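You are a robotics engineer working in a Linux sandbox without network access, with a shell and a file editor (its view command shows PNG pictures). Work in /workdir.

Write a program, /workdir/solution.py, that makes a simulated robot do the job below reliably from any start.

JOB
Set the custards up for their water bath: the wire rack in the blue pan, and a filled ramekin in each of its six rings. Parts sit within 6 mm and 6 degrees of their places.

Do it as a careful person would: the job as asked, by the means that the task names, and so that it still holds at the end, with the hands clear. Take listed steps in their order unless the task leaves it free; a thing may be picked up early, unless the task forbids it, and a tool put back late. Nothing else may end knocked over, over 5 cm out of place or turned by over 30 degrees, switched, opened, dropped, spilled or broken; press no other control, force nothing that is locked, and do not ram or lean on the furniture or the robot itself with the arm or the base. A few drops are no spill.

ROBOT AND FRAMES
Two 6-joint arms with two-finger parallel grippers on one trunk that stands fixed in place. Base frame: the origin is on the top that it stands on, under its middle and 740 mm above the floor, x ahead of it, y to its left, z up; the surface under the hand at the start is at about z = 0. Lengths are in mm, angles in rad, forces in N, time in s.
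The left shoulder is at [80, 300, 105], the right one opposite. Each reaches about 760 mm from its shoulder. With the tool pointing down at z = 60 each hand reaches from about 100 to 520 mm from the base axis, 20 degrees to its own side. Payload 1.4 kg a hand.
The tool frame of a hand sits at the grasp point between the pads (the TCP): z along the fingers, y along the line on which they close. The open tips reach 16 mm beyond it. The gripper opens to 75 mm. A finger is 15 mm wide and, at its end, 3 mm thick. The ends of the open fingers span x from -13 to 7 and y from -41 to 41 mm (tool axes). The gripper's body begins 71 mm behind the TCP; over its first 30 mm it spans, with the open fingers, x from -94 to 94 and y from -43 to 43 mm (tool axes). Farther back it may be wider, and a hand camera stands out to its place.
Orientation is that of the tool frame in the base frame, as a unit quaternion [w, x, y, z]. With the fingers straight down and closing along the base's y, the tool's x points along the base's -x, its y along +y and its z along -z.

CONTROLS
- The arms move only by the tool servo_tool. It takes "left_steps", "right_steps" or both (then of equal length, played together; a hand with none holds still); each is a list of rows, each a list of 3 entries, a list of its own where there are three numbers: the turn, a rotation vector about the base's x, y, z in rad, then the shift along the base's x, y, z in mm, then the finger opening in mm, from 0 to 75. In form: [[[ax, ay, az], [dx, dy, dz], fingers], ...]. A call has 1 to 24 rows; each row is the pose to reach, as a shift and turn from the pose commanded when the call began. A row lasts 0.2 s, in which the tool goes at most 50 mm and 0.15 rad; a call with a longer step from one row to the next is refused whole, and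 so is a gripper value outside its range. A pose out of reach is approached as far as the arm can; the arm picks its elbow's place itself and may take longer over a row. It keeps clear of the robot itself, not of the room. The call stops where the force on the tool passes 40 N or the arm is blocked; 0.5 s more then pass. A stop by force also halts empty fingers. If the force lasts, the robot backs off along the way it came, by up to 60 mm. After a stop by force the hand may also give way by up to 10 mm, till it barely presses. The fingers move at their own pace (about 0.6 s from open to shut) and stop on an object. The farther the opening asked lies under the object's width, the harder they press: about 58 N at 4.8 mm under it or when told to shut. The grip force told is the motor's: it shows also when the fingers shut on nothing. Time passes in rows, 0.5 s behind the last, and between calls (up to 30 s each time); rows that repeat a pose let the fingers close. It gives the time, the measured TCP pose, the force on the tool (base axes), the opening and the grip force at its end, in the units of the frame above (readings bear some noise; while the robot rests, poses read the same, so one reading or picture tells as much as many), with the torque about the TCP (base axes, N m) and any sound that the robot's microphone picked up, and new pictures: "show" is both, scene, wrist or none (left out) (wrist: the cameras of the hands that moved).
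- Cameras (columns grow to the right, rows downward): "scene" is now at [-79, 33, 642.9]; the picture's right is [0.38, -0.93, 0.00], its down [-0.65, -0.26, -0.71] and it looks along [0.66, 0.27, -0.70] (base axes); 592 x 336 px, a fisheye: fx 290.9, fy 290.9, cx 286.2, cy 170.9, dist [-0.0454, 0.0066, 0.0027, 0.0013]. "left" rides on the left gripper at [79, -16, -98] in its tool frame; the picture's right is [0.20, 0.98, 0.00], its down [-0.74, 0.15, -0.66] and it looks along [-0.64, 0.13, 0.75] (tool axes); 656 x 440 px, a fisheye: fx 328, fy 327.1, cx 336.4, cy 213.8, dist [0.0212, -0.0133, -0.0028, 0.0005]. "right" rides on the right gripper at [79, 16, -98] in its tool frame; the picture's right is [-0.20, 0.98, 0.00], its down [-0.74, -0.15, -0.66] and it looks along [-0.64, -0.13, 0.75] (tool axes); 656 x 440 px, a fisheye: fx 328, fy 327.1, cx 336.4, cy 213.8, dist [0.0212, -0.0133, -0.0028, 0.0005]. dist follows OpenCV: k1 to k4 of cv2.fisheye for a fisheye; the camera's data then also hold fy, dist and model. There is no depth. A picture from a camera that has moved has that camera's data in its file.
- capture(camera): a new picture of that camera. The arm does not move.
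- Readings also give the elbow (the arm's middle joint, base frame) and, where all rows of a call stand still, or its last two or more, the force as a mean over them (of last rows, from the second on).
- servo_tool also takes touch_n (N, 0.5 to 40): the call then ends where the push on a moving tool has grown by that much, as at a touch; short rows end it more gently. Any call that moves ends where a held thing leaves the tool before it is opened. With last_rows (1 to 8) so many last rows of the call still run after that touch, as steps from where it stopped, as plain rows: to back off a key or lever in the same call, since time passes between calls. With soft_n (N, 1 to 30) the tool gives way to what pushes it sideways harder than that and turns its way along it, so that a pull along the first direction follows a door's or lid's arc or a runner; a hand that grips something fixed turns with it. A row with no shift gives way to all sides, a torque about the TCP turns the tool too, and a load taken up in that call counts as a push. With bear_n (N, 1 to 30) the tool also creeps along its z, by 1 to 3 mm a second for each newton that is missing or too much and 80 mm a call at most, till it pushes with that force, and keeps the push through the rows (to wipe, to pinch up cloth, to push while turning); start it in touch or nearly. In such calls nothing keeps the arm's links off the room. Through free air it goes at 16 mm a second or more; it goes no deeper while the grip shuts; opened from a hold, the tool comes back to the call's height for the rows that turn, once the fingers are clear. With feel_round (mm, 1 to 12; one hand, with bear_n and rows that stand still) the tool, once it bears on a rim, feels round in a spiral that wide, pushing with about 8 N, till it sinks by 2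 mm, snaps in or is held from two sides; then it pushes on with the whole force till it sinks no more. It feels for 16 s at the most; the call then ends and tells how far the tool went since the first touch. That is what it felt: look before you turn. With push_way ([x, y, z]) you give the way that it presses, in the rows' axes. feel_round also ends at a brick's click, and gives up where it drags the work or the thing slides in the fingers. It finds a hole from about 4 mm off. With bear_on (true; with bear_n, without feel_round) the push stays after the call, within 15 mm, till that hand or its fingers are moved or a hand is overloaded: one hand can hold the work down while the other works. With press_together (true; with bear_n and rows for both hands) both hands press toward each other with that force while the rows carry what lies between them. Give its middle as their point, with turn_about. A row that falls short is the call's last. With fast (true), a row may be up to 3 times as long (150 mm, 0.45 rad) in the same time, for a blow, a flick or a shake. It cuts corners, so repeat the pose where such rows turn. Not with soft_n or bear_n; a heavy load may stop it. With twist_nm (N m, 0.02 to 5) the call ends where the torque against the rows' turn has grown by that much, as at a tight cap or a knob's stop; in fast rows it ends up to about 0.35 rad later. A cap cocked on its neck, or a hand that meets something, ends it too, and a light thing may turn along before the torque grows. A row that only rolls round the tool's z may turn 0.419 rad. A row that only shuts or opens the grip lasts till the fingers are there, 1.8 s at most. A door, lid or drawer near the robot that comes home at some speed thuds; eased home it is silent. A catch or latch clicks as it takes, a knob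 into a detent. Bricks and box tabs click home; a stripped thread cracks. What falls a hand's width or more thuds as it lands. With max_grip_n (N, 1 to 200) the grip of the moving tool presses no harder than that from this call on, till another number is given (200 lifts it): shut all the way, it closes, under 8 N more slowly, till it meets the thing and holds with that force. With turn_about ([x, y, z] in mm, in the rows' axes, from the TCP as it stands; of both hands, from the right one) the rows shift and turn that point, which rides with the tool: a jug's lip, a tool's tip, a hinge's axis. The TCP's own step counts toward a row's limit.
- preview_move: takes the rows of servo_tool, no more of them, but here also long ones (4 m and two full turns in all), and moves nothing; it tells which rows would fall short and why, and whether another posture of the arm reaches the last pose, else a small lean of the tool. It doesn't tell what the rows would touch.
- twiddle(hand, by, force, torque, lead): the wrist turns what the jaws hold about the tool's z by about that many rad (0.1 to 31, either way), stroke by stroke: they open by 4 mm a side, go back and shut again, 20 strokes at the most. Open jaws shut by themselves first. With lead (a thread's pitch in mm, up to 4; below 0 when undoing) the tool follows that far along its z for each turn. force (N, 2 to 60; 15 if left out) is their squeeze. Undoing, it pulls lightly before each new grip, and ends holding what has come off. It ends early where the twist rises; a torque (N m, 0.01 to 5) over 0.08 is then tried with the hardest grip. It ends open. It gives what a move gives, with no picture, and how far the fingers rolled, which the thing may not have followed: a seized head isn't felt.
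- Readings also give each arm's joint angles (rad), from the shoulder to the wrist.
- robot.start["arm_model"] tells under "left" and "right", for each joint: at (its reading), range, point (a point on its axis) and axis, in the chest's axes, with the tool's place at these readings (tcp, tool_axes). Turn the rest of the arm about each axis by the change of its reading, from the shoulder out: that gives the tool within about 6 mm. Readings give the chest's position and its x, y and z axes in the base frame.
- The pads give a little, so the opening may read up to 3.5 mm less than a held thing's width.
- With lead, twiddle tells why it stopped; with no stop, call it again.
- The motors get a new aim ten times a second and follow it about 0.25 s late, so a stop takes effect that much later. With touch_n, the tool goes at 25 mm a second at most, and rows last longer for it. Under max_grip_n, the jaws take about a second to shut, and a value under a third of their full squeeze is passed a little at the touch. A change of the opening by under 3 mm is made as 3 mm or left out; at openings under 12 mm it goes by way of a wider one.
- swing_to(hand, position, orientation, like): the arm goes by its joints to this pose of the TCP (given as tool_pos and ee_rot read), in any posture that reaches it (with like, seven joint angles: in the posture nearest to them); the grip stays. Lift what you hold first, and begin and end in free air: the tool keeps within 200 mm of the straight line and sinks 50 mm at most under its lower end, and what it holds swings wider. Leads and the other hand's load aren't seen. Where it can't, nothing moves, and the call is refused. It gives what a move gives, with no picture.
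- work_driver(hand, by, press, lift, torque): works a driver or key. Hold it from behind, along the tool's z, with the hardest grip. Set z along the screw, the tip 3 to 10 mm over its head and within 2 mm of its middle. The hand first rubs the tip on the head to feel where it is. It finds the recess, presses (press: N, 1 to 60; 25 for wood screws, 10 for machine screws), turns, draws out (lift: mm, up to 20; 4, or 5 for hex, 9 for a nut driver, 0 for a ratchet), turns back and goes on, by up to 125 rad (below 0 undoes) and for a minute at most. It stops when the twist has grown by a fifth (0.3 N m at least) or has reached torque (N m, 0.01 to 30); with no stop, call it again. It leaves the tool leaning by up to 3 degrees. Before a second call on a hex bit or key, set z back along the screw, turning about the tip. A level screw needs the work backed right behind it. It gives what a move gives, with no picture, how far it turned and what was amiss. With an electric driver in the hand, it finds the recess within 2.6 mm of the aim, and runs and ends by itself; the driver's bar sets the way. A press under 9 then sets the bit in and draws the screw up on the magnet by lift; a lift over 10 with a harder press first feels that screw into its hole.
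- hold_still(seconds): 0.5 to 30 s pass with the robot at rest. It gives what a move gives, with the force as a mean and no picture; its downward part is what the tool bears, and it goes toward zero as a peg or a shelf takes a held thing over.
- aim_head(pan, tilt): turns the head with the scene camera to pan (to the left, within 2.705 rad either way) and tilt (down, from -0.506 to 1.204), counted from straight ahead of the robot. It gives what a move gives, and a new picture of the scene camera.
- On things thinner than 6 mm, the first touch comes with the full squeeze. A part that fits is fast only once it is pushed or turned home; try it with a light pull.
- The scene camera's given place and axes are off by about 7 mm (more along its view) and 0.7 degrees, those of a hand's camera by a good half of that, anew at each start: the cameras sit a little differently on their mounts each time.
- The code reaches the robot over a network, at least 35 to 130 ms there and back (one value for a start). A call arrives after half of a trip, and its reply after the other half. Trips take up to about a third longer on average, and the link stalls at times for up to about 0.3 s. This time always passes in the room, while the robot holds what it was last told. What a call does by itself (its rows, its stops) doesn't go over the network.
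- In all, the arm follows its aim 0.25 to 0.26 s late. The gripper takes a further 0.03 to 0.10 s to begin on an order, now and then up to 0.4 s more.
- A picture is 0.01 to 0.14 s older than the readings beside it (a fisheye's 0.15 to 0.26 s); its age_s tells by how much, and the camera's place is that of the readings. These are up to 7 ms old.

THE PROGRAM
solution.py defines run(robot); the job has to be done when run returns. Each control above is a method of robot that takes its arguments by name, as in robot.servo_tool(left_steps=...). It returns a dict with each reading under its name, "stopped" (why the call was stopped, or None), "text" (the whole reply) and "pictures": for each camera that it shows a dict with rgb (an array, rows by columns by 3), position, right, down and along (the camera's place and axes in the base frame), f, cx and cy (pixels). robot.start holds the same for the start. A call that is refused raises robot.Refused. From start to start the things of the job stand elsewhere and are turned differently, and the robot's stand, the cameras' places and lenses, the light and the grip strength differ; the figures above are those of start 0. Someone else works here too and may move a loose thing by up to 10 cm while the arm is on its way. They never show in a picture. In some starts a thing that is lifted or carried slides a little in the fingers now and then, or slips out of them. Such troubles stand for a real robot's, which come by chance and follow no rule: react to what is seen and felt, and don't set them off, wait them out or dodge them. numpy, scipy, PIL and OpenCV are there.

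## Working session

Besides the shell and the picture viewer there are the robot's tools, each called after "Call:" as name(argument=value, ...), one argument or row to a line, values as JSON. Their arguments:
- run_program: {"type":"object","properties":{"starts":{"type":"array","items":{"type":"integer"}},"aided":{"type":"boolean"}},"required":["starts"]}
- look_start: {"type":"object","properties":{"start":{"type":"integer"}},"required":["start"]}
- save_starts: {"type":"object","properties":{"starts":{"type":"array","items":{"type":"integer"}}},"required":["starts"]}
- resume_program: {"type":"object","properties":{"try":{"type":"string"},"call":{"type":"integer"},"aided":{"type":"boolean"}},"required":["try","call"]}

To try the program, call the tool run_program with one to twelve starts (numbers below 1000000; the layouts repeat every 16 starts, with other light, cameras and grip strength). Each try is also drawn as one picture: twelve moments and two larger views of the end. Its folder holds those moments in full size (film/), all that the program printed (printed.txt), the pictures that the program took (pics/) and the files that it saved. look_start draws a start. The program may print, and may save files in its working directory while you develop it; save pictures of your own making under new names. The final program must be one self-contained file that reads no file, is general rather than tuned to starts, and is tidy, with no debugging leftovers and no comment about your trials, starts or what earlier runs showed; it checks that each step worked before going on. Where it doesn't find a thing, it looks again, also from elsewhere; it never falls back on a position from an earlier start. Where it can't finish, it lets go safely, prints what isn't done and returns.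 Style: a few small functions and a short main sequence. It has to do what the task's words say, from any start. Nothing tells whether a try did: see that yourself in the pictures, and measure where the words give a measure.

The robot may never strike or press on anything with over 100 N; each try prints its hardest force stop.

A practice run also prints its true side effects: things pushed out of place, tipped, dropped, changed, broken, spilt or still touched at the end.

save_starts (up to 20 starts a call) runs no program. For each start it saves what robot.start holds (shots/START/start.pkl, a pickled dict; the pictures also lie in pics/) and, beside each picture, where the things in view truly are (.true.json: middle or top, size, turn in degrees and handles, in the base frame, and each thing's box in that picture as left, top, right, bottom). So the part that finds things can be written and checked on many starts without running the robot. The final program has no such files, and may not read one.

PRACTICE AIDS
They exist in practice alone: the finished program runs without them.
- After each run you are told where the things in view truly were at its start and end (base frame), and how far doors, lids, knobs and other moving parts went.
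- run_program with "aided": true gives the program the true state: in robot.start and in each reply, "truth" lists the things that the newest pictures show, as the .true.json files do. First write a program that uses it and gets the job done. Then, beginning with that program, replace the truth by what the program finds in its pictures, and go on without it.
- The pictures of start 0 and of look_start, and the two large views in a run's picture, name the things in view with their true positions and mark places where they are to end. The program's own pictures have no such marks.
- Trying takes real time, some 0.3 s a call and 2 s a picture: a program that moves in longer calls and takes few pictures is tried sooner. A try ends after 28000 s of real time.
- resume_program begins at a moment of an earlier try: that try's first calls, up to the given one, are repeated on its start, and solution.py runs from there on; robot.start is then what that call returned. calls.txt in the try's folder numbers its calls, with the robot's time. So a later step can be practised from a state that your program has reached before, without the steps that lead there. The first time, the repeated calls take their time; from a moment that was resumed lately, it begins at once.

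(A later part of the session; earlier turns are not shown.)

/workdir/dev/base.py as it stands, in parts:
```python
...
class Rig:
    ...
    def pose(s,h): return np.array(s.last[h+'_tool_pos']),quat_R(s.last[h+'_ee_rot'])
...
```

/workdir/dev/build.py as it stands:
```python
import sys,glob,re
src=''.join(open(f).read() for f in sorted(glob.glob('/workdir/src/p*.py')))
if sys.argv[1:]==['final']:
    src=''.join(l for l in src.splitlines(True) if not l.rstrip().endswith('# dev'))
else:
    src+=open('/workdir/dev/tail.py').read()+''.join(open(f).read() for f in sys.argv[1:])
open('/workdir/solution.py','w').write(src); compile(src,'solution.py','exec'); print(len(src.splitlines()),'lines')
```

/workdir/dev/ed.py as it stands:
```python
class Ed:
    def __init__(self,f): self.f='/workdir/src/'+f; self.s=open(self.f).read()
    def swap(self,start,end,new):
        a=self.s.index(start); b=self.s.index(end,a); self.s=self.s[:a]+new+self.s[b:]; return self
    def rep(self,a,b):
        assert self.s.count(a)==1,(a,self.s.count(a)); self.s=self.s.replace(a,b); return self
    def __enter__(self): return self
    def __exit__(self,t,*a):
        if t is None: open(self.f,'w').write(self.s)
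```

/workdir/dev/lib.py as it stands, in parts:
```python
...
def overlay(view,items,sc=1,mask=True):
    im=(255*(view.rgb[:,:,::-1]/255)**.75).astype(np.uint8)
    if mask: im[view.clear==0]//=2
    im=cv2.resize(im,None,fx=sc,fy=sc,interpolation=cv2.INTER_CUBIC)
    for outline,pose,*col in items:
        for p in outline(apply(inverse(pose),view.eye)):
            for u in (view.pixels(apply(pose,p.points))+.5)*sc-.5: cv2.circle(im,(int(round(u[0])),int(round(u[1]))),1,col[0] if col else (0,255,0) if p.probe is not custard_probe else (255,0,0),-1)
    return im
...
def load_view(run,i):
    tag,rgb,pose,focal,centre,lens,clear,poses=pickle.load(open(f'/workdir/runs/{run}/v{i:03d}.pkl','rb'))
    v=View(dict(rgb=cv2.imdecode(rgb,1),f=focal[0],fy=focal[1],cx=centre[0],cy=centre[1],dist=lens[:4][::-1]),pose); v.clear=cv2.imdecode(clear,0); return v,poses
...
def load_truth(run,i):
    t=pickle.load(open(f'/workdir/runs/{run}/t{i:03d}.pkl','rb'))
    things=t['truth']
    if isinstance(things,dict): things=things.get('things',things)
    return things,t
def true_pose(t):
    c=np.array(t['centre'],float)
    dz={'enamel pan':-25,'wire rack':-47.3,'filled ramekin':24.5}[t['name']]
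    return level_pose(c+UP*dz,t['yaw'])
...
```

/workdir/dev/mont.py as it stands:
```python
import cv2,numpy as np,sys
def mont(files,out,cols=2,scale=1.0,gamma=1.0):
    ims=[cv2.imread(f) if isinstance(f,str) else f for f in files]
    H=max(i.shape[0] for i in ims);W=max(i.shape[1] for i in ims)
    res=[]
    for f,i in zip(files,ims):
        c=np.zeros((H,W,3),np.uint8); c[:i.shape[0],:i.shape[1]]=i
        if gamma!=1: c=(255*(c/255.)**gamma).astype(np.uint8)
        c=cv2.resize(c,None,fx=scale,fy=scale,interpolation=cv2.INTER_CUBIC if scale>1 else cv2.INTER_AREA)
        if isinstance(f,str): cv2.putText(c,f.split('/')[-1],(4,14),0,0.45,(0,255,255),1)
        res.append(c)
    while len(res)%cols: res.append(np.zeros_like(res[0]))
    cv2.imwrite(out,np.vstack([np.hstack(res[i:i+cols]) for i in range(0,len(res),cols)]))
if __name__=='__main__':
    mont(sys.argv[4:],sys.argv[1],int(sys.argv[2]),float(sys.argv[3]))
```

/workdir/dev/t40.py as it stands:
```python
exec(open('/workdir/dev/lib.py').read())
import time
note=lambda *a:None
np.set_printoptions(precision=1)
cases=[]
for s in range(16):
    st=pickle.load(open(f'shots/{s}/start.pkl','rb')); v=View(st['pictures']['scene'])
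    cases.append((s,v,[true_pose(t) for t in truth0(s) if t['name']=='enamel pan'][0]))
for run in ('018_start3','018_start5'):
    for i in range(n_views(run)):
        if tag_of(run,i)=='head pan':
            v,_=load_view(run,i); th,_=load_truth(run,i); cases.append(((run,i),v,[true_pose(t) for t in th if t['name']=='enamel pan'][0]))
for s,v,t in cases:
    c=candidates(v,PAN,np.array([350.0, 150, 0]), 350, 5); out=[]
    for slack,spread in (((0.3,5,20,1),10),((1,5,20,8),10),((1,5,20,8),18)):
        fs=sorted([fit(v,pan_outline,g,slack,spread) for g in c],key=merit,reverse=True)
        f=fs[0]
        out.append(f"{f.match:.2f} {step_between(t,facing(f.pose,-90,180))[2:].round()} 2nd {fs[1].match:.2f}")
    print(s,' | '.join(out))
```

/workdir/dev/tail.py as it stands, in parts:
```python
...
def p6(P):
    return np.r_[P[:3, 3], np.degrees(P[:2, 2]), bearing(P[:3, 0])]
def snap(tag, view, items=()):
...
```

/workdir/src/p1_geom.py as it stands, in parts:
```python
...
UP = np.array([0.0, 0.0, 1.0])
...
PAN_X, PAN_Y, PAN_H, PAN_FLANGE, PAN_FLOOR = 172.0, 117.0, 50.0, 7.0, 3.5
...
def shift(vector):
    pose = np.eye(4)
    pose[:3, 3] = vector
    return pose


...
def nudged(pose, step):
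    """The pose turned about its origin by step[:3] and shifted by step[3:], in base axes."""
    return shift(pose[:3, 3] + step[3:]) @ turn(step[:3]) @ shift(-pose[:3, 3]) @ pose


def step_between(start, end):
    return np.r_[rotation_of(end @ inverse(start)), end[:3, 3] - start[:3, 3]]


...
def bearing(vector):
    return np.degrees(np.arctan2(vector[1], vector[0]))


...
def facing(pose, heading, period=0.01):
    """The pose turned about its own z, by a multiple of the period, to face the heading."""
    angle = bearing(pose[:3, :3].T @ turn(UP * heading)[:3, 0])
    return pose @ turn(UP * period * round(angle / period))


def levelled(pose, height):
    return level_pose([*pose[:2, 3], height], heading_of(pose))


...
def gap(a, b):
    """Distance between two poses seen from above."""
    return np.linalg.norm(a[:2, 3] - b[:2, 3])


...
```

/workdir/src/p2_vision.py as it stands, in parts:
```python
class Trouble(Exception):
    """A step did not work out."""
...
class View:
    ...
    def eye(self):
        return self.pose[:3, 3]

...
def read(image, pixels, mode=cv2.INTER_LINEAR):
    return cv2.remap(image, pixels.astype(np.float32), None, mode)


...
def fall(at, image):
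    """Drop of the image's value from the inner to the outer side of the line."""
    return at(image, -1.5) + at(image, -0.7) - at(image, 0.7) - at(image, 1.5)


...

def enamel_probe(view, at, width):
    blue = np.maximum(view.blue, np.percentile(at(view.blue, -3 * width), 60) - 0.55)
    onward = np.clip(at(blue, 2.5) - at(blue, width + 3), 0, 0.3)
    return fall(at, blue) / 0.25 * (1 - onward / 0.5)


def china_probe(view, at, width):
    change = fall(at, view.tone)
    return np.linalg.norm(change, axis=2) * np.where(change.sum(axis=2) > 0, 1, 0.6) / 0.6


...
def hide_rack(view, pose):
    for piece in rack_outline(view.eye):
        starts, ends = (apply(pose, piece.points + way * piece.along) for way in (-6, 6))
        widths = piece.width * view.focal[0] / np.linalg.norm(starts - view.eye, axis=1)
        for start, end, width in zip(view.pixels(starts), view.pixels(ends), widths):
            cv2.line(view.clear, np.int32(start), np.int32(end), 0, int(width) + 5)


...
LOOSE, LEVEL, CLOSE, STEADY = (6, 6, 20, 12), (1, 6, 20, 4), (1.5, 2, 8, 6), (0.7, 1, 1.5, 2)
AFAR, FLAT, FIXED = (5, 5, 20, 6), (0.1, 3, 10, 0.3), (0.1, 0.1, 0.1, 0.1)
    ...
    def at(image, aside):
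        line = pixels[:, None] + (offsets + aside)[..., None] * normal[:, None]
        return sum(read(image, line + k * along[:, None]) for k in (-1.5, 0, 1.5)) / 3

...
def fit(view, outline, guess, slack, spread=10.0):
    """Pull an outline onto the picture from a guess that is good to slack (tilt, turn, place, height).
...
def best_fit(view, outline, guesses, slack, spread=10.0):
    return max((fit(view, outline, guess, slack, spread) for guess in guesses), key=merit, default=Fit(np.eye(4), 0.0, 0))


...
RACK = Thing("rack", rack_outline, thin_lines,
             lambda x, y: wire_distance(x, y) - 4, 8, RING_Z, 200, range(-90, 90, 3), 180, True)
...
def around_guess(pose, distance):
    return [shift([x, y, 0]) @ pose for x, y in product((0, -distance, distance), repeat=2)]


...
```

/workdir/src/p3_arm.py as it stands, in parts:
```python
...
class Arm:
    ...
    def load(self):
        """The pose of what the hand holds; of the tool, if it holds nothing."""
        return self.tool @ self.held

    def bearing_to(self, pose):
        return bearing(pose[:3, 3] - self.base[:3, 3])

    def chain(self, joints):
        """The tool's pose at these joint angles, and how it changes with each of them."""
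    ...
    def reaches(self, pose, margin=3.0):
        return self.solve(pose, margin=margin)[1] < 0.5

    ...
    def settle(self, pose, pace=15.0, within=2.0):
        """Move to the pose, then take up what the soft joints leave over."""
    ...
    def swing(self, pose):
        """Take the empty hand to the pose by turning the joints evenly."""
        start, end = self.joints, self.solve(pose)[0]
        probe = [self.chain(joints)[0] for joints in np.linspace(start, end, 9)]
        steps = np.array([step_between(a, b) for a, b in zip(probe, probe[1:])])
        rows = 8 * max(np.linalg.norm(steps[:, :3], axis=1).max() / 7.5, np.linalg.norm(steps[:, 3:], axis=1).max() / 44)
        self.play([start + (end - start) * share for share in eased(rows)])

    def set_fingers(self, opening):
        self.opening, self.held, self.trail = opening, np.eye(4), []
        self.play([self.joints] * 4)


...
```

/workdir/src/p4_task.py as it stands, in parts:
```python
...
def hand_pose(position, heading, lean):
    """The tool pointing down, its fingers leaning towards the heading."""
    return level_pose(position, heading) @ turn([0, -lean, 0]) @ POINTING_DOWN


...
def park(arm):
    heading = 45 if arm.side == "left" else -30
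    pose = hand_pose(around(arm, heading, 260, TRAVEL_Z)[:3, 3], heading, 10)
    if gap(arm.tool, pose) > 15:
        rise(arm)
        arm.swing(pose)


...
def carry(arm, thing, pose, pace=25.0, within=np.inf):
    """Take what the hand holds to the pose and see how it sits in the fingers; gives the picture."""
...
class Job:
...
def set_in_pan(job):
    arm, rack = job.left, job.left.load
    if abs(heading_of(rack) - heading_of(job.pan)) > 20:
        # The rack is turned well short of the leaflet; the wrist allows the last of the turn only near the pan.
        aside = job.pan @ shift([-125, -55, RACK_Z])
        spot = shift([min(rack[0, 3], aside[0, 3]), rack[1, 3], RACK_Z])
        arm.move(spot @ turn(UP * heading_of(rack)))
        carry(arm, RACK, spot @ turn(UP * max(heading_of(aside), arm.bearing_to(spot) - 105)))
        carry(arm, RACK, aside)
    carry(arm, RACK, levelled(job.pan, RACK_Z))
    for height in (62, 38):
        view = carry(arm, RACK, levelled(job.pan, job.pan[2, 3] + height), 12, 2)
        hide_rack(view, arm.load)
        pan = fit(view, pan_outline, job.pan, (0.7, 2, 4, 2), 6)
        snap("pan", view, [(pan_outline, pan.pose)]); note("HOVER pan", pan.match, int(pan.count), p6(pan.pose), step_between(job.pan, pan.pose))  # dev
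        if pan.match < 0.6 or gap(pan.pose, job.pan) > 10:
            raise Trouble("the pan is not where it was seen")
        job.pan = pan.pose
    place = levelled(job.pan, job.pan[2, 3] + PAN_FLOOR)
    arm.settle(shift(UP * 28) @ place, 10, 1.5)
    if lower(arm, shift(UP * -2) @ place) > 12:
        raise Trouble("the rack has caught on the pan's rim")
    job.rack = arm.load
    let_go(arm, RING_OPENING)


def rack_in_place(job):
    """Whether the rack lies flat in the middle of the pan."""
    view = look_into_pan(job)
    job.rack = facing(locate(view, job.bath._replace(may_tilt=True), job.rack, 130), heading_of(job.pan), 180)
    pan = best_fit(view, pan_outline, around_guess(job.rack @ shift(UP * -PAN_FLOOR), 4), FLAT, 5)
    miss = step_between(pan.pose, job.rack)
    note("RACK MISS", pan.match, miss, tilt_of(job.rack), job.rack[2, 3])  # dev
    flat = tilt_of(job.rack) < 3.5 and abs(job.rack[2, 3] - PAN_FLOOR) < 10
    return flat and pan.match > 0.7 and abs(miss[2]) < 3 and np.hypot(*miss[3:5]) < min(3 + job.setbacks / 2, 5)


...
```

View /workdir/pics/a.png

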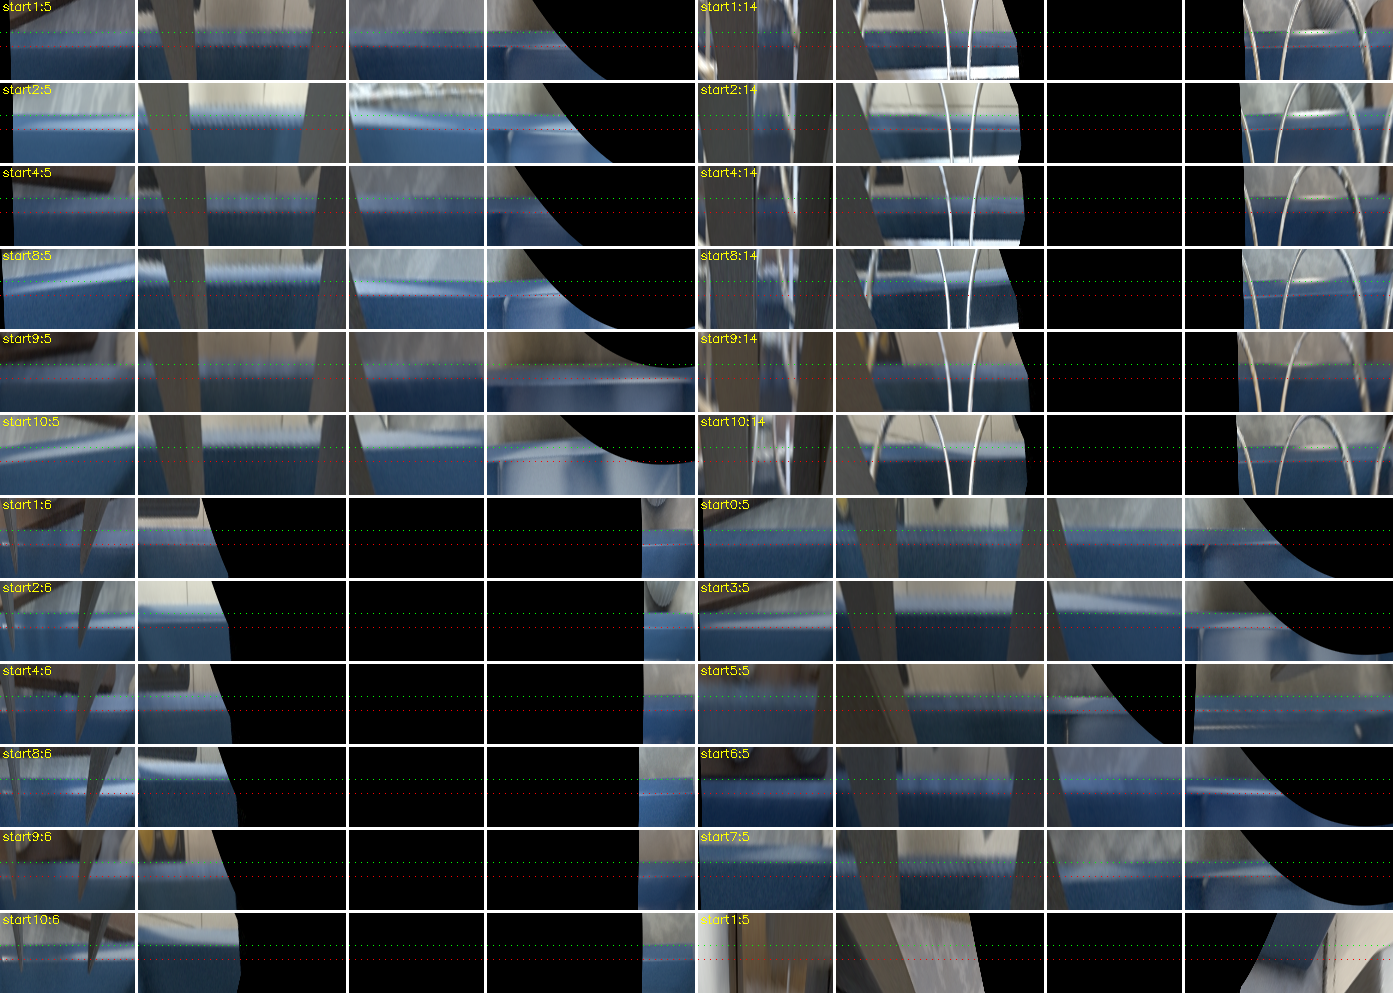

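```bash
cd /workdir && cat > dev/t42.py <<'E'
exec(open('/workdir/dev/lib.py').read())
note=lambda *a:None
np.set_printoptions(precision=1)
old=enamel_probe
def clipped(view, at, width):
    neutral = np.percentile(at(view.blue, 3 * width), 70)
    return fall(at, np.clip(view.blue, neutral, neutral + 0.3)) / 0.25
def soft(view, at, width):
    neutral = np.percentile(at(view.blue, 3 * width), 70)
    return fall(at, np.tanh(np.maximum(view.blue - neutral, -0.05) / 0.25)) / 0.8
def linear(view, at, width):
    neutral = np.percentile(at(view.blue, 3 * width), 70)
    r,g,b=cv2.split(np.exp(view.tone))
    c=np.maximum(b-r*np.exp(neutral),0)
    return fall(at, c) / (0.5*np.percentile(at(c,-width/2),75)+5)
variants=dict(old=old,clipped=clipped,soft=soft,linear=linear)
res={k:[] for k in variants}
rng=np.random.default_rng(0)
for run in sorted(glob.glob('runs/01[89]*')):
    run=run[5:]; L=open(f'runs/{run}/log.txt').read().split('\n')
    for k,l in enumerate(L):
        if l.startswith('pan ') or l.startswith('HOVER'):
            i=int([x for x in L[:k] if x.startswith('  snap')][-1].split()[1])
            if i>30: continue
            v,(P,)=load_view(run,i); th,_=load_truth(run,i)
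            try: T=facing([true_pose(t) for t in th if t['name']=='enamel pan'][0],-90,180)
            except: continue
            P=facing(P,-90,180)
            if gap(P,T)>20: continue
            kind='H' if l.startswith('HOVER') else 'C' if v.eye[2]<215 else 'F'
            slack={'H':(0.7,2,4,2),'C':(0.5,1,6,2),'F':LEVEL}[kind]
            gs=[nudged(T,rng.normal(size=6)*[.3,.3,.7,3,3 if kind!='H' else 0,1]) for _ in range(4)]
            out=[]
            for name,pr in variants.items():
                enamel_probe=pr
                fs=[fit(v,pan_outline,g,slack,6 if kind=='H' else 10) for g in gs]
                e=np.array([step_between(T,f.pose)[2:] for f in fs]); m=np.mean([f.match for f in fs])
                out.append(f"{m:.2f} {e.mean(0)} ±{e.std(0)[1:].max():.1f}".ljust(36)); res[name].append((kind,m,e))
            if kind!='H': print(run[4:].ljust(7),str(i).ljust(2),kind,'|'.join(out))
for name,r in res.items():
    for kind in 'FCH':
        e=np.vstack([x[2] for x in r if x[0]==kind]); m=[x[1] for x in r if x[0]==kind]
        print(name,kind,'match',round(np.mean(m),2),round(min(m),2),'mean',e.mean(0),'sd',e.std(0),'max',np.abs(e).max(0))
E
OMP_NUM_THREADS=1 python3 dev/t42.py
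```

```text
start0  5  F 0.99 [-1.3 -2.4 -2.2 -0.2] ±0.2     |1.00 [-1.3 -3.2 -2.5  1.4] ±0.3     |1.00 [-1.3 -3.3 -2.5  1.5] ±0.3     |1.00 [-1.3 -2.9 -2.2  0.7] ±0.2     
start0  20 F 1.00 [-1.2 -3.1 -0.2  0.2] ±0.2     |0.96 [-1.2 -3.6 -0.7  1.2] ±0.4     |0.97 [-1.2 -3.6 -0.7  1.2] ±0.4     |0.99 [-1.3 -3.3 -0.5  0.5] ±0.1     
start2  5  F 0.92 [-1.5 -3.2 -0.4 -2. ] ±0.1     |0.98 [-1.2 -3.5 -0.4 -0.1] ±0.0     |1.00 [-1.2 -3.4 -0.3  0.1] ±0.1     |1.00 [-1.2 -2.8 -0.4 -0.9] ±0.0     
start3  5  F 0.81 [ 1.3  1.5 -4.4 -7.6] ±1.0     |1.00 [-0.2 -2.9 -1.4  0.2] ±0.1     |1.00 [-0.1 -2.7 -1.4  0.4] ±0.1     |1.00 [-0.2 -2.2 -1.2 -0.5] ±0.1     
start3  20 F 0.98 [-0.1 -1.3 -0.9 -0.3] ±0.1     |0.98 [-0.1 -1.8 -0.7  0.3] ±0.1     |0.98 [ 0.  -1.7 -0.7  0.5] ±0.1     |0.99 [-0.1 -1.2 -0.5 -0.2] ±0.1     
start5  5  F 0.98 [-0.7 -2.4 -0.7 -4.1] ±0.4     |0.99 [-0.8 -2.9 -0.3 -2.9] ±0.4     |0.98 [-0.8 -3.  -0.2 -2.5] ±0.4     |1.00 [-0.7 -2.5 -1.1 -3.5] ±0.4     
start5  20 F 0.73 [ 1.2  1.4 -1.6 -5.2] ±0.8     |0.92 [-0.6 -4.3 -3.1 -2.5] ±0.1     |0.94 [-0.5 -4.1 -3.  -2.3] ±0.2     |0.97 [-0.6 -3.9 -3.  -3.1] ±0.1     
start5  26 F 0.85 [-0.  -1.4 -1.3 -3.6] ±2.8     |0.91 [-0.4 -3.3 -1.6 -2.1] ±0.1     |0.89 [-0.5 -3.5 -1.5 -1.9] ±0.3     |0.96 [-0.6 -3.8 -2.1 -2.9] ±0.1     
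start6  5  F 1.00 [-0.4 -3.7 -4.1 -3. ] ±0.2     |0.99 [-0.3 -4.3 -3.8 -1.4] ±0.2     |1.00 [-0.3 -4.4 -3.9 -1.3] ±0.2     |1.00 [-0.1 -3.5 -3.5 -2.5] ±0.1     
start6  16 F 0.98 [ 0.1 -2.8 -4.7 -4.2] ±0.1     |1.00 [ 0.1 -3.5 -4.7 -2.4] ±0.1     |1.00 [ 0.1 -3.5 -4.6 -2.2] ±0.2     |1.00 [ 0.2 -3.  -4.8 -3.2] ±0.2     
start7  5  F 0.75 [-1.4 -5.  -3.  -1.8] ±0.1     |1.00 [-0.6 -4.   0.2  1.1] ±0.1     |1.00 [-0.6 -4.1  0.3  1.4] ±0.1     |1.00 [-0.6 -3.5  0.2  0.5] ±0.1     
start1  5  F 1.00 [-0.9 -2.1 -0.2 -1.9] ±0.1     |1.00 [-0.9 -2.7 -0.3 -0.4] ±0.1     |1.00 [-0.8 -2.7 -0.2 -0.3] ±0.1     |0.99 [-0.9 -2.3 -0.  -1.1] ±0.1     
start1  6  C 0.99 [-0.2 -1.9 -0.4 -1.8] ±0.5     |0.86 [-0.2 -2.  -0.5 -1.2] ±0.5     |0.82 [-0.3 -1.9 -0.6 -1.1] ±0.6     |1.00 [-0.2 -2.   0.2 -1.3] ±0.5     
start10 5  F 0.83 [ 0.8  0.4 -6.  -9.5] ±0.3     |1.00 [-0.8 -5.7 -2.8 -0.8] ±0.2     |1.00 [-0.8 -5.3 -2.8 -0.7] ±0.2     |1.00 [-0.8 -4.6 -2.8 -1.6] ±0.1     
start10 6  C 0.93 [ 0.1 -4.7 -5.  -6.2] ±0.4     |0.99 [ 0.  -2.2 -1.9 -2. ] ±0.4     |1.00 [ 0.  -2.2 -1.7 -1.8] ±0.4     |1.00 [ 0.1 -2.1 -1.4 -2.1] ±0.4     
start10 17 F 0.86 [  0.3   0.9  -5.8 -10. ] ±1.4 |1.00 [-1.  -4.8 -4.1 -1. ] ±0.0     |1.00 [-1.  -4.7 -4.  -0.8] ±0.0     |1.00 [-1.  -4.3 -4.  -1.6] ±0.1     
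start10 18 C 0.88 [ 0.4 -4.7 -2.9 -5.4] ±3.1     |1.00 [-0.2 -1.6 -1.7 -1.8] ±0.4     |1.00 [-0.2 -1.5 -1.5 -1.6] ±0.4     |1.00 [-0.1 -1.5 -1.1 -1.8] ±0.4     
start2  5  F 0.88 [-1.2 -2.3 -0.4 -2.5] ±1.2     |1.00 [-1.4 -3.1 -0.7 -0.2] ±0.1     |0.99 [-1.4 -2.9 -0.5  0. ] ±0.1     |1.00 [-1.4 -2.4 -0.6 -0.9] ±0.1     
start2  6  C 0.85 [ 0.2 -1.5 -0.6 -2.3] ±1.6     |1.00 [-0.6  0.1 -1.1 -0.4] ±0.5     |1.00 [-0.6  0.3 -0.8 -0.1] ±0.5     |1.00 [-0.8  0.9 -0.6 -0.7] ±0.5     
start2  21 F 1.00 [-1.5 -2.1 -0.2 -1.5] ±0.1     |0.99 [-1.5 -2.7 -0.1 -0.4] ±0.1     |0.99 [-1.4 -2.6 -0.  -0.3] ±0.1     |0.99 [-1.4 -2.  -0.2 -1.1] ±0.0     
start4  5  F 1.00 [-0.6 -2.4 -0.6 -1. ] ±0.1     |1.00 [-0.8 -3.3 -0.6  0.7] ±0.0     |1.00 [-0.8 -3.3 -0.5  0.9] ±0.0     |1.00 [-0.7 -2.8 -0.3 -0.1] ±0.0     
start4  6  C 0.94 [-0.3  0.  -0.3  0.6] ±0.3     |0.90 [-0.  -0.4 -1.2  1.9] ±0.2     |0.90 [ 0.1 -0.7 -1.4  2.2] ±0.2     |1.00 [-0.4  0.2 -0.1  1.4] ±0.3     
start8  5  F 0.83 [ 0.9 -0.4 -1.3 -4.2] ±0.3     |1.00 [-0.4 -2.4 -1.7 -0.4] ±0.1     |1.00 [-0.3 -1.9 -2.  -0.3] ±0.1     |1.00 [-0.3 -1.6 -1.8 -0.9] ±0.1     
start8  6  C 0.84 [ 0.2 -0.3 -5.6 -3.7] ±0.8     |0.99 [ 0.2  0.4 -3.7 -1.3] ±0.3     |0.96 [ 0.2  0.5 -3.2 -1. ] ±0.3     |1.00 [ 0.3  0.5 -3.1 -1.5] ±0.3     
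start8  19 F 0.79 [ 1.1 -0.9 -0.2 -3.9] ±0.2     |1.00 [-0.3 -3.1 -1.7 -0.2] ±0.2     |1.00 [-0.2 -2.7 -1.8 -0.1] ±0.1     |1.00 [-0.3 -2.4 -1.7 -0.7] ±0.2     
start8  20 C 0.68 [ 1.6 -3.6  2.3 -3.4] ±1.1     |1.00 [ 0.3 -0.2 -2.  -0.9] ±0.2     |0.97 [ 0.3 -0.2 -1.4 -0.6] ±0.2     |1.00 [ 0.4 -0.1 -1.3 -1. ] ±0.2     
start9  5  F 0.99 [ 1.  -2.1 -3.9 -1.8] ±0.3     |0.99 [ 1.2 -2.6 -4.  -0.3] ±0.3     |0.92 [ 1.3 -2.1 -4.1 -0. ] ±0.3     |1.00 [ 0.9 -1.2 -3.1 -1.6] ±0.2     
start9  6  C 0.85 [ 0.5  2.3 -1.6 -0.4] ±0.3     |0.88 [ 0.5  1.9 -1.8  0.1] ±0.3     |0.90 [ 0.5  1.8 -1.9  0.2] ±0.3     |1.00 [ 0.6  1.6 -1.9 -0.8] ±0.2     
old F match 0.91 0.73 mean [-0.2 -1.7 -2.1 -3.4] sd [1.  1.8 2.  2.8] max [ 1.7  5.1  6.7 11.8]
old C match 0.87 0.68 mean [ 0.3 -1.8 -1.8 -2.8] sd [0.8 2.5 2.8 2.3] max [2.4 7.8 6.2 6.8]
old H match 0.8 0.32 mean [-0.1 -0.1  0.  -0.9] sd [0.7 1.8 0.1 1.5] max [2.  7.1 0.7 4.7]
clipped F match 0.99 0.91 mean [-0.6 -3.4 -1.7 -0.5] sd [0.6 0.9 1.5 1.2] max [1.5 5.9 4.9 3.5]
clipped C match 0.95 0.86 mean [-0.  -0.5 -1.7 -0.7] sd [0.4 1.4 0.9 1.2] max [0.8 2.9 3.9 2.5]
clipped H match 0.79 0.21 mean [-0.2 -0.1  0.  -0.5] sd [0.5 1.7 0.1 1.2] max [1.6 6.6 0.8 3.2]
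soft F match 0.98 0.89 mean [-0.6 -3.3 -1.7 -0.3] sd [0.6 0.9 1.5 1.2] max [1.5 5.5 4.9 3.2]
soft C match 0.94 0.82 mean [-0.  -0.5 -1.6 -0.5] sd [0.4 1.3 0.8 1.2] max [0.9 2.9 3.4 2.6]
soft H match 0.8 0.14 mean [-0.2 -0.   0.  -0.3] sd [0.5 1.7 0.1 1.1] max [1.6 6.6 0.8 3.2]
linear F match 0.99 0.96 mean [-0.6 -2.8 -1.7 -1.2] sd [0.6 0.9 1.4 1.2] max [1.4 4.7 5.  4.2]
linear C match 1.0 1.0 mean [-0.  -0.3 -1.2 -1. ] sd [0.4 1.3 1.  1. ] max [1.  2.7 3.3 2.5]
linear H match 0.83 0.37 mean [-0.3 -0.1  0.  -0.6] sd [0.5 1.7 0.1 1.2] max [1.6 6.6 0.8 3.4]
```

```bash
cd /workdir && cat > /tmp/e3.py <<'E'
exec(open('/workdir/dev/ed.py').read())
with Ed('p2_vision.py') as e:
    e.swap('def enamel_probe','def china_probe','''def enamel_probe(view, at, width):
    """Goes by the surplus of blue over the surroundings' tint, which a reflection on the enamel does not lessen."""
    tint = np.exp(np.percentile(at(view.blue, 3 * width), 70))
    surplus = np.maximum(np.exp(view.tone[..., 2]) - tint * np.exp(view.tone[..., 0]), 0)
    return fall(at, surplus) / (0.5 * np.percentile(at(surplus, -width / 2), 75) + 5)


''')
E
python3 /tmp/e3.py; cat > dev/t43.py <<'E'
exec(open('/workdir/dev/lib.py').read())
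note=lambda *a:None
np.set_printoptions(precision=1)
ims=[]
for run in sorted(glob.glob('runs/01[89]*')):
    run=run[5:]; L=open(f'runs/{run}/log.txt').read().split('\n'); out=[]
    for k,l in enumerate(L):
        if l.startswith('HOVER') or l.startswith('RACK MISS'):
            i=int([x for x in L[:k] if x.startswith('  snap')][-1].split()[1])
            v,(P,)=load_view(run,i); th,_=load_truth(run,i)
            try: T=facing([true_pose(t) for t in th if t['name']=='enamel pan'][0],-90,180)
            except: continue
            if l[0]=='H':
                f=fit(v,pan_outline,shift(UP*-1)@T,(0.7,2,4,2),6)
                out.append(f"H{i} {f.match:.2f}/{int(f.count)}")
                if f.match<.68: ims.append(overlay(v,[(pan_outline,f.pose)]))
            else:
                R=facing([true_pose(t) for t in th if t['name']=='wire rack'][0],-90,180)
                pan=best_fit(v,pan_outline,around_guess(P@shift(UP*-PAN_FLOOR),4),FLAT,5)
                out.append(f"M{i} {pan.match:.2f} err{step_between(pan.pose,P)[2:5]-step_between(T,R)[2:5]}")
    print(run,*out)
mont(ims[:6],'pics/a.png',3,.7)
E
OMP_NUM_THREADS=1 python3 dev/t43.py; sed -i 's/for slack,spread in (.*/for slack,spread in (((1,5,20,8),10),):/' dev/t40.py;  OMP_NUM_THREADS=1 python3 dev/t40.py
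```

```text
018_start0 H13 0.86/56 H15 0.77/20 M16 0.98 err[0.1 0.5 0.1] M19 0.99 err[0.1 0.4 0.2] H26 0.86/54 H28 0.95/21 M29 0.99 err[-0.4  0.3 -0.5]
018_start2 H13 0.91/61 H15 1.00/15 M16 0.99 err[ 1.   2.  -0.2]
018_start3 H13 0.85/56 H15 0.97/29 M16 0.99 err[-0.4  1.7  0.2] M19 0.99 err[-0.5  1.6  0.1] H26 0.90/61 H28 0.98/45 M29 0.99 err[0.3 2.2 0.5]
018_start5 H13 0.98/65 H15 1.00/18 M16 0.97 err[0.1 1.5 0.1] M19 0.98 err[0.2 0.6 0.4] M25 0.98 err[0.3 1.3 0.6] H32 1.00/69 H34 0.84/37 M35 0.98 err[0.4 1.1 0.7]
018_start6 H13 0.93/30 H24 0.82/56 H26 1.00/18 M27 0.99 err[ 0.2 -0.6 -0.5]
018_start7 H13 0.89/58 H15 0.87/34 M16 0.99 err[-0.1  1.2  0.3]
019_start1 H14 0.88/61 H16 0.74/31 M17 0.99 err[0.4 1.7 0.3]
019_start10 H14 0.86/59 H26 0.92/62 H28 1.00/36 H40 0.86/59 H42 0.00/0 H54 0.90/63 H56 1.00/16 M57 0.99 err[0.4 1.8 0.5]
019_start2 H14 0.93/63 H16 0.90/19 M17 1.00 err[0.7 1.5 0.5] M20 1.00 err[0.7 1.4 0.6] H27 0.90/60 H29 1.00/14 M30 0.99 err[0.2 1.6 0.1]
019_start4 H14 0.91/64 H16 1.00/15 M17 0.99 err[0.3 1.4 0.6]
019_start8 H14 0.85/56 H16 0.88/29 H28 0.85/56 H30 0.91/29 H48 0.84/54 H50 0.38/10 H62 0.85/57 H64 0.83/10 M65 0.99 err[-0.3  1.   0.2] M68 1.00 err[-0.4  0.8 -0. ] H75 0.87/60 H77 1.00/19 M78 0.99 err[-0.3  0.9 -0.1]
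019_start9 H14 0.97/72 H16 0.94/15 M17 0.99 err[-1.2 -0.1  0.9]
0 0.94 [ 0. -2. -3.  8.] 2nd 0.44
1 0.96 [ 0. 11.  1.  4.] 2nd 0.54
2 0.94 [  0.   9. -11.   4.] 2nd 0.94
3 0.96 [1. 2. 3. 2.] 2nd 0.54
4 0.94 [-1.  6. 12. -9.] 2nd 0.94
5 0.93 [ 1.  7. -2. -7.] 2nd 0.93
6 0.95 [-1.  8.  8. -5.] 2nd 0.92
7 0.99 [ 0. -1.  3.  8.] 2nd 0.48
8 0.99 [-0.  8.  5. 11.] 2nd 0.40
9 0.94 [ 0. -4. -6.  3.] 2nd 0.94
10 0.94 [  0.  -1.  -1. -12.] 2nd 0.59
11 1.00 [-1. -3.  5.  4.] 2nd 0.42
12 0.99 [-0.  6. -4.  5.] 2nd 0.43
13 0.95 [ 1. -6. 11.  2.] 2nd 0.95
14 0.92 [ 1. -4.  5. -2.] 2nd 0.92
15 0.93 [ 0.  6. -8. -3.] 2nd 0.64
('018_start3', 0) 1.00 [ 0.  6. -0.  1.] 2nd 0.55
('018_start3', 17) 1.00 [ 0.  6. -1.  1.] 2nd 0.48
('018_start5', 0) 1.00 [  0.   2.  -5. -10.] 2nd 0.60
('018_start5', 17) 1.00 [  0.   3.  -5. -10.] 2nd 0.64
('018_start5', 23) 1.00 [  1.   3.  -4. -10.] 2nd 0.67
```

View /workdir/pics/a.png

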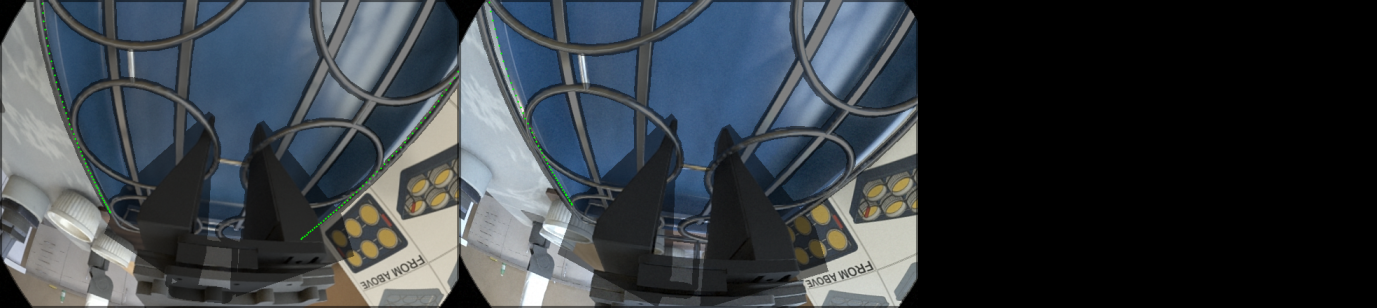

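```bash
cd /workdir && cat > /tmp/e4.py <<'E'
exec(open('/workdir/dev/ed.py').read())
with Ed('p4_task.py') as e:
    e.swap('''    for height in (62, 38):''','''    arm.settle(shift(UP * 28) @ place''','''    view = carry(arm, RACK, levelled(job.pan, job.pan[2, 3] + 62), 12, 2)
    hide_rack(view, arm.load)
    pan = fit(view, pan_outline, job.pan, (0.7, 2, 4, 2), 6)
    snap("pan", view, [(pan_outline, pan.pose)]); note("HOVER pan", pan.match, int(pan.count), p6(pan.pose), step_between(job.pan, pan.pose))  # dev
    if pan.match < 0.6 or gap(pan.pose, job.pan) > 10:
        raise Trouble("the pan is not where it was seen")
    place = levelled(pan.pose, pan.pose[2, 3] + PAN_FLOOR)
''')
    e.rep('min(3 + job.setbacks / 2, 5)','min(3 + job.setbacks / 2, 4.5)')
E
python3 /tmp/e4.py; cat > dev/probe_body.py <<'E'

def run(robot):
    job=Job(robot); park(job.right); arm=job.left
    arm.swing(hand_pose([200,0,150],-65,12)); arm.set_fingers(28)
    out=[]; start=arm.chain(arm.joints)[0]
    for y in (-120,-60,0,60,120):
      for z in (45,120):
        for sw in (-60,-20,20,60):
            for x in (40,60,75,90,105,120,140):
                P=hand_pose([x,y,z],arm.bearing_to(shift([x,y,z]))+sw,12)
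                if not arm.reaches(P): continue
                s=step_between(start,P)
                r=robot.preview_move(left_steps=[[np.radians(s[:3]).tolist(),s[3:].tolist(),28]])
                if not out: print({k:v for k,v in r.items()})
                hit="robot's body" in r["text"]
                out.append((P,hit,r["text"]))
                if not hit: break
    _pk.dump(out,open("body.pkl","wb"))
E
python3 dev/build.py dev/probe_body.py
```

```text
1235 lines
```

Call:
run_program(
  starts=[9],
  aided=true,
)

```text
start 9: the program ran to its end; ended at 12 s after 77 calls; force stops 0; side effects: none; picture: runs/020_start9/film.png
truly, at the start (base frame, mm): enamel pan middle [386.0, 235.0, 25.0], turned -86.0 degrees; wire rack middle [414.0, 566.0, 47.0], turned 0.0 degrees; filled ramekin middle [154.0, -203.0, 31.0], turned -103.0 degrees; filled ramekin middle [292.0, -192.0, 34.0], turned -127.0 degrees; filled ramekin middle [480.0, -151.0, 34.0], turned -6.0 degrees; filled ramekin middle [129.0, 4.0, 29.0], turned -28.0 degrees; filled ramekin middle [329.0, -27.0, 34.0], turned 4.0 degrees; filled ramekin middle [447.0, -22.0, 34.0], turned 27.0 degrees; bath leaflet middle [623.0, 230.0, 133.0], turned -90.0 degrees; ramekin board middle [331.0, -86.0, 5.0], turned -88.0 degrees
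truly, at the end (base frame, mm): enamel pan middle [386.0, 235.0, 25.0], turned -86.0 degrees; wire rack middle [414.0, 566.0, 47.0], turned 0.0 degrees; filled ramekin middle [154.0, -203.0, 31.0], turned -103.0 degrees; filled ramekin middle [292.0, -192.0, 34.0], turned -127.0 degrees; filled ramekin middle [480.0, -151.0, 34.0], turned -6.0 degrees; filled ramekin middle [129.0, 4.0, 29.0], turned -28.0 degrees; filled ramekin middle [329.0, -27.0, 34.0], turned 4.0 degrees; filled ramekin middle [447.0, -22.0, 34.0], turned 27.0 degrees; ramekin board middle [331.0, -86.0, 5.0], turned -88.0 degrees
{'stopped': None, 'text': 'every row is in reach', 'every row is in reach': '', 'truth': [{'name': 'enamel pan', 'centre': [386.0, 235.0, 25.0], 'size': [336.0, 226.0, 50.0], 'yaw': -86.0, 'tilt': 0, 'foot_top_z': [0.0, 50.0]}, {'name': 'wire rack', 'centre': [414.0, 566.0, 47.0], 'size': [325.0, 210.0, 94.0], 'yaw': 0.0, 'tilt': 0, 'foot_top_z': [0.0, 95.0], 'handles': [[258.0, 566.0, 88.0], [570.0, 566.0, 88.0]]}, {'name': 'filled ramekin', 'centre': [154.0, -203.0, 31.0], 'size': [88.0, 88.0, 49.0], 'yaw': -103.0, 'tilt': 11, 'foot_top_z': [-5.0, 67.0]}, {'name': 'filled ramekin', 'centre': [292.0, -192.0, 34.0], 'size': [88.0, 88.0, 49.0], 'yaw': -127.0, 'tilt': 0, 'foot_top_z': [10.0, 59.0]}, {'name': 'filled ramekin', 'centre': [480.0, -151.0, 34.0], 'size': [88.0, 88.0, 49.0], 'yaw': -6.0, 'tilt': 0, 'foot_top_z': [10.0, 59.0]}, {'name': 'filled ramekin', 'centre': [129.0, 4.0, 29.0], 'size': [88.0, 88.0, 49.0], 'yaw': -28.0, 'tilt': 8, 'foot_top_z': [-3.0, 62.0]}, {'name': 'filled ramekin', 'centre': [329.0, -27.0, 34.0], 'size': [88.0, 88.0, 49.0], 'yaw': 4.0, 'tilt': 0, 'foot_top_z': [10.0, 59.0]}, {'name': 'filled ramekin', 'centre': [447.0, -22.0, 34.0], 'size':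 [88.0, 88.0, 49.0], 'yaw': 27.0, 'tilt': 0, 'foot_top_z': [10.0, 59.0]}, {'name': 'ramekin board', 'centre': [331.0, -86.0, 5.0], 'size': [210.0, 325.0, 10.0], 'yaw': -88.0, 'tilt': 0, 'foot_top_z': [0.0, 10.0]}], 'pictures': {}}
```

```bash
cd /workdir && cat > dev/t44.py <<'E'
exec(open('/workdir/dev/lib.py').read())
out=pickle.load(open('runs/020_start9/body.pkl','rb'))
np.set_printoptions(precision=0)
for P,hit,t in out:
    if hit or P[0,3]>40: print(P[:3,3],round(bearing(-P[:3,0])),hit,t[:150] if 'body' not in t and 'every' not in t else '')
print(len(out), [t for P,h,t in out if h][:1])
print(open('runs/019_start4/log.txt').read().count('x'))
E
python3 dev/t44.py; grep -h "meet the" runs/019_start[124]/log.txt | cut -c1-75 | awk 'NR%4==1'; grep -n -B3 -A2 "other arm" runs/019_start*/log.txt | cut -c1-220
```

```text
[  40. -120.   45.] -73 True 
[  60. -120.   45.] -70 False 
[  40. -120.   45.] -33 True 
[  60. -120.   45.] -30 False 
[ 40. -60.  45.] -33 True 
[ 60. -60.  45.] -30 True 
[ 75. -60.  45.] -28 True 
[ 90. -60.  45.] -25 True 
[105. -60.  45.] -23 True 
[120. -60.  45.] -21 False 
[ 40. -60. 120.] -33 True 
[ 60. -60. 120.] -30 True 
[ 75. -60. 120.] -28 True 
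[ 90. -60. 120.] -25 False 
[40.  0. 45.] -154 True 
[60.  0. 45.] -150 True 
[75.  0. 45.] -147 True 
[90.  0. 45.] -144 False 
[40.  0. 45.] -114 True 
[60.  0. 45.] -110 True 
[75.  0. 45.] -107 False 
[40.  0. 45.] -74 True 
[60.  0. 45.] -70 True 
[75.  0. 45.] -67 False 
[40.  0. 45.] -34 True 
[60.  0. 45.] -30 True 
[75.  0. 45.] -27 True 
[90.  0. 45.] -24 True 
[105.   0.  45.] -21 True 
[120.   0.  45.] -19 True 
[140.   0.  45.] -15 False 
[ 40.   0. 120.] -154 True 
[ 60.   0. 120.] -150 True 
[ 75.   0. 120.] -147 False 
[40. 60. 45.] -155 True 
[60. 60. 45.] -150 True 
[75. 60. 45.] -146 False 
[40. 60. 45.] -115 True 
[60. 60. 45.] -110 True 
[75. 60. 45.] -106 False 
[40. 60. 45.] -75 True 
[60. 60. 45.] -70 False 
[40. 60. 45.] -35 True 
[60. 60. 45.] -30 False 
[ 40.  60. 120.] -155 True 
[ 60.  60. 120.] -150 False 
[ 40.  60. 120.] -115 True 
[ 60.  60. 120.] -110 False 
73 ["left hand would fall short: row 1 (row 1: the arm would meet the robot's body; short by 41.0 mm and 0.017 rad; no clear posture reaches the last pose from here; it does with the tool turned by [-0.07, 0.244, -0.052] rad about the base axes)"]
0
    . l t 190.5 n 14 at [388.4 321.1 155.3] miss [ -0.1  -1.7  21.7 -22.5  
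    . l t 441.4 n 4 at [74.  10.6 77.6] miss [-0.  -0.1  0.  -0.1 -0.3 13.1
    . l t 470.9 n 4 at [73.9 11.5 77.3] miss [-0.  -0.  -0.   0.2 -0.1 13.2
    . l t 600.8 n 5 at [72.6 11.8 80.2] miss [ 0.5 -0.  -0.2 -2.   0.1 21.9
    . l t 629.5 n 7 at [72.5 10.6 81.5] miss [ 0.  -0.2 -0.1 -2.1 -1.2 19.7
    . l t 632.8 n 4 at [72.5 10.1 81.2] miss [ 0.1 -0.2 -0.  -1.3 -0.6 15.9
    . l t 661.5 n 4 at [73.  11.  79.7] miss [ 0.2 -0.1 -0.2 -0.8 -0.3 15. 
runs/019_start1/log.txt-193-  snap 46 rack
runs/019_start1/log.txt-194-rack 0.54 225 [355.9 184.3 -32.1   6.9   8.7 -84. ] d [-2.1 -1.   0.3  0.4 -2.8 -5.3]
runs/019_start1/log.txt-195-SETBACK 168.3 cannot see the rack
runs/019_start1/log.txt:196:    . l t 190.5 n 14 at [388.4 321.1 155.3] miss [ -0.1  -1.7  21.7 -22.5  91.3   5.5] F [-2.1, 0.4, -2.9] w 21.8  ['left hand out of reach, approached as far as the arm can: row 10 (row 10: t
runs/019_start1/log.txt-197-  snap 47 rack
runs/019_start1/log.txt-198-rack 0.86 308 [372.  217.5   2.9   0.2   0.1 -89.4] d [-0.1  0.1 -0.  -0.2  0.3 -0.2]
```

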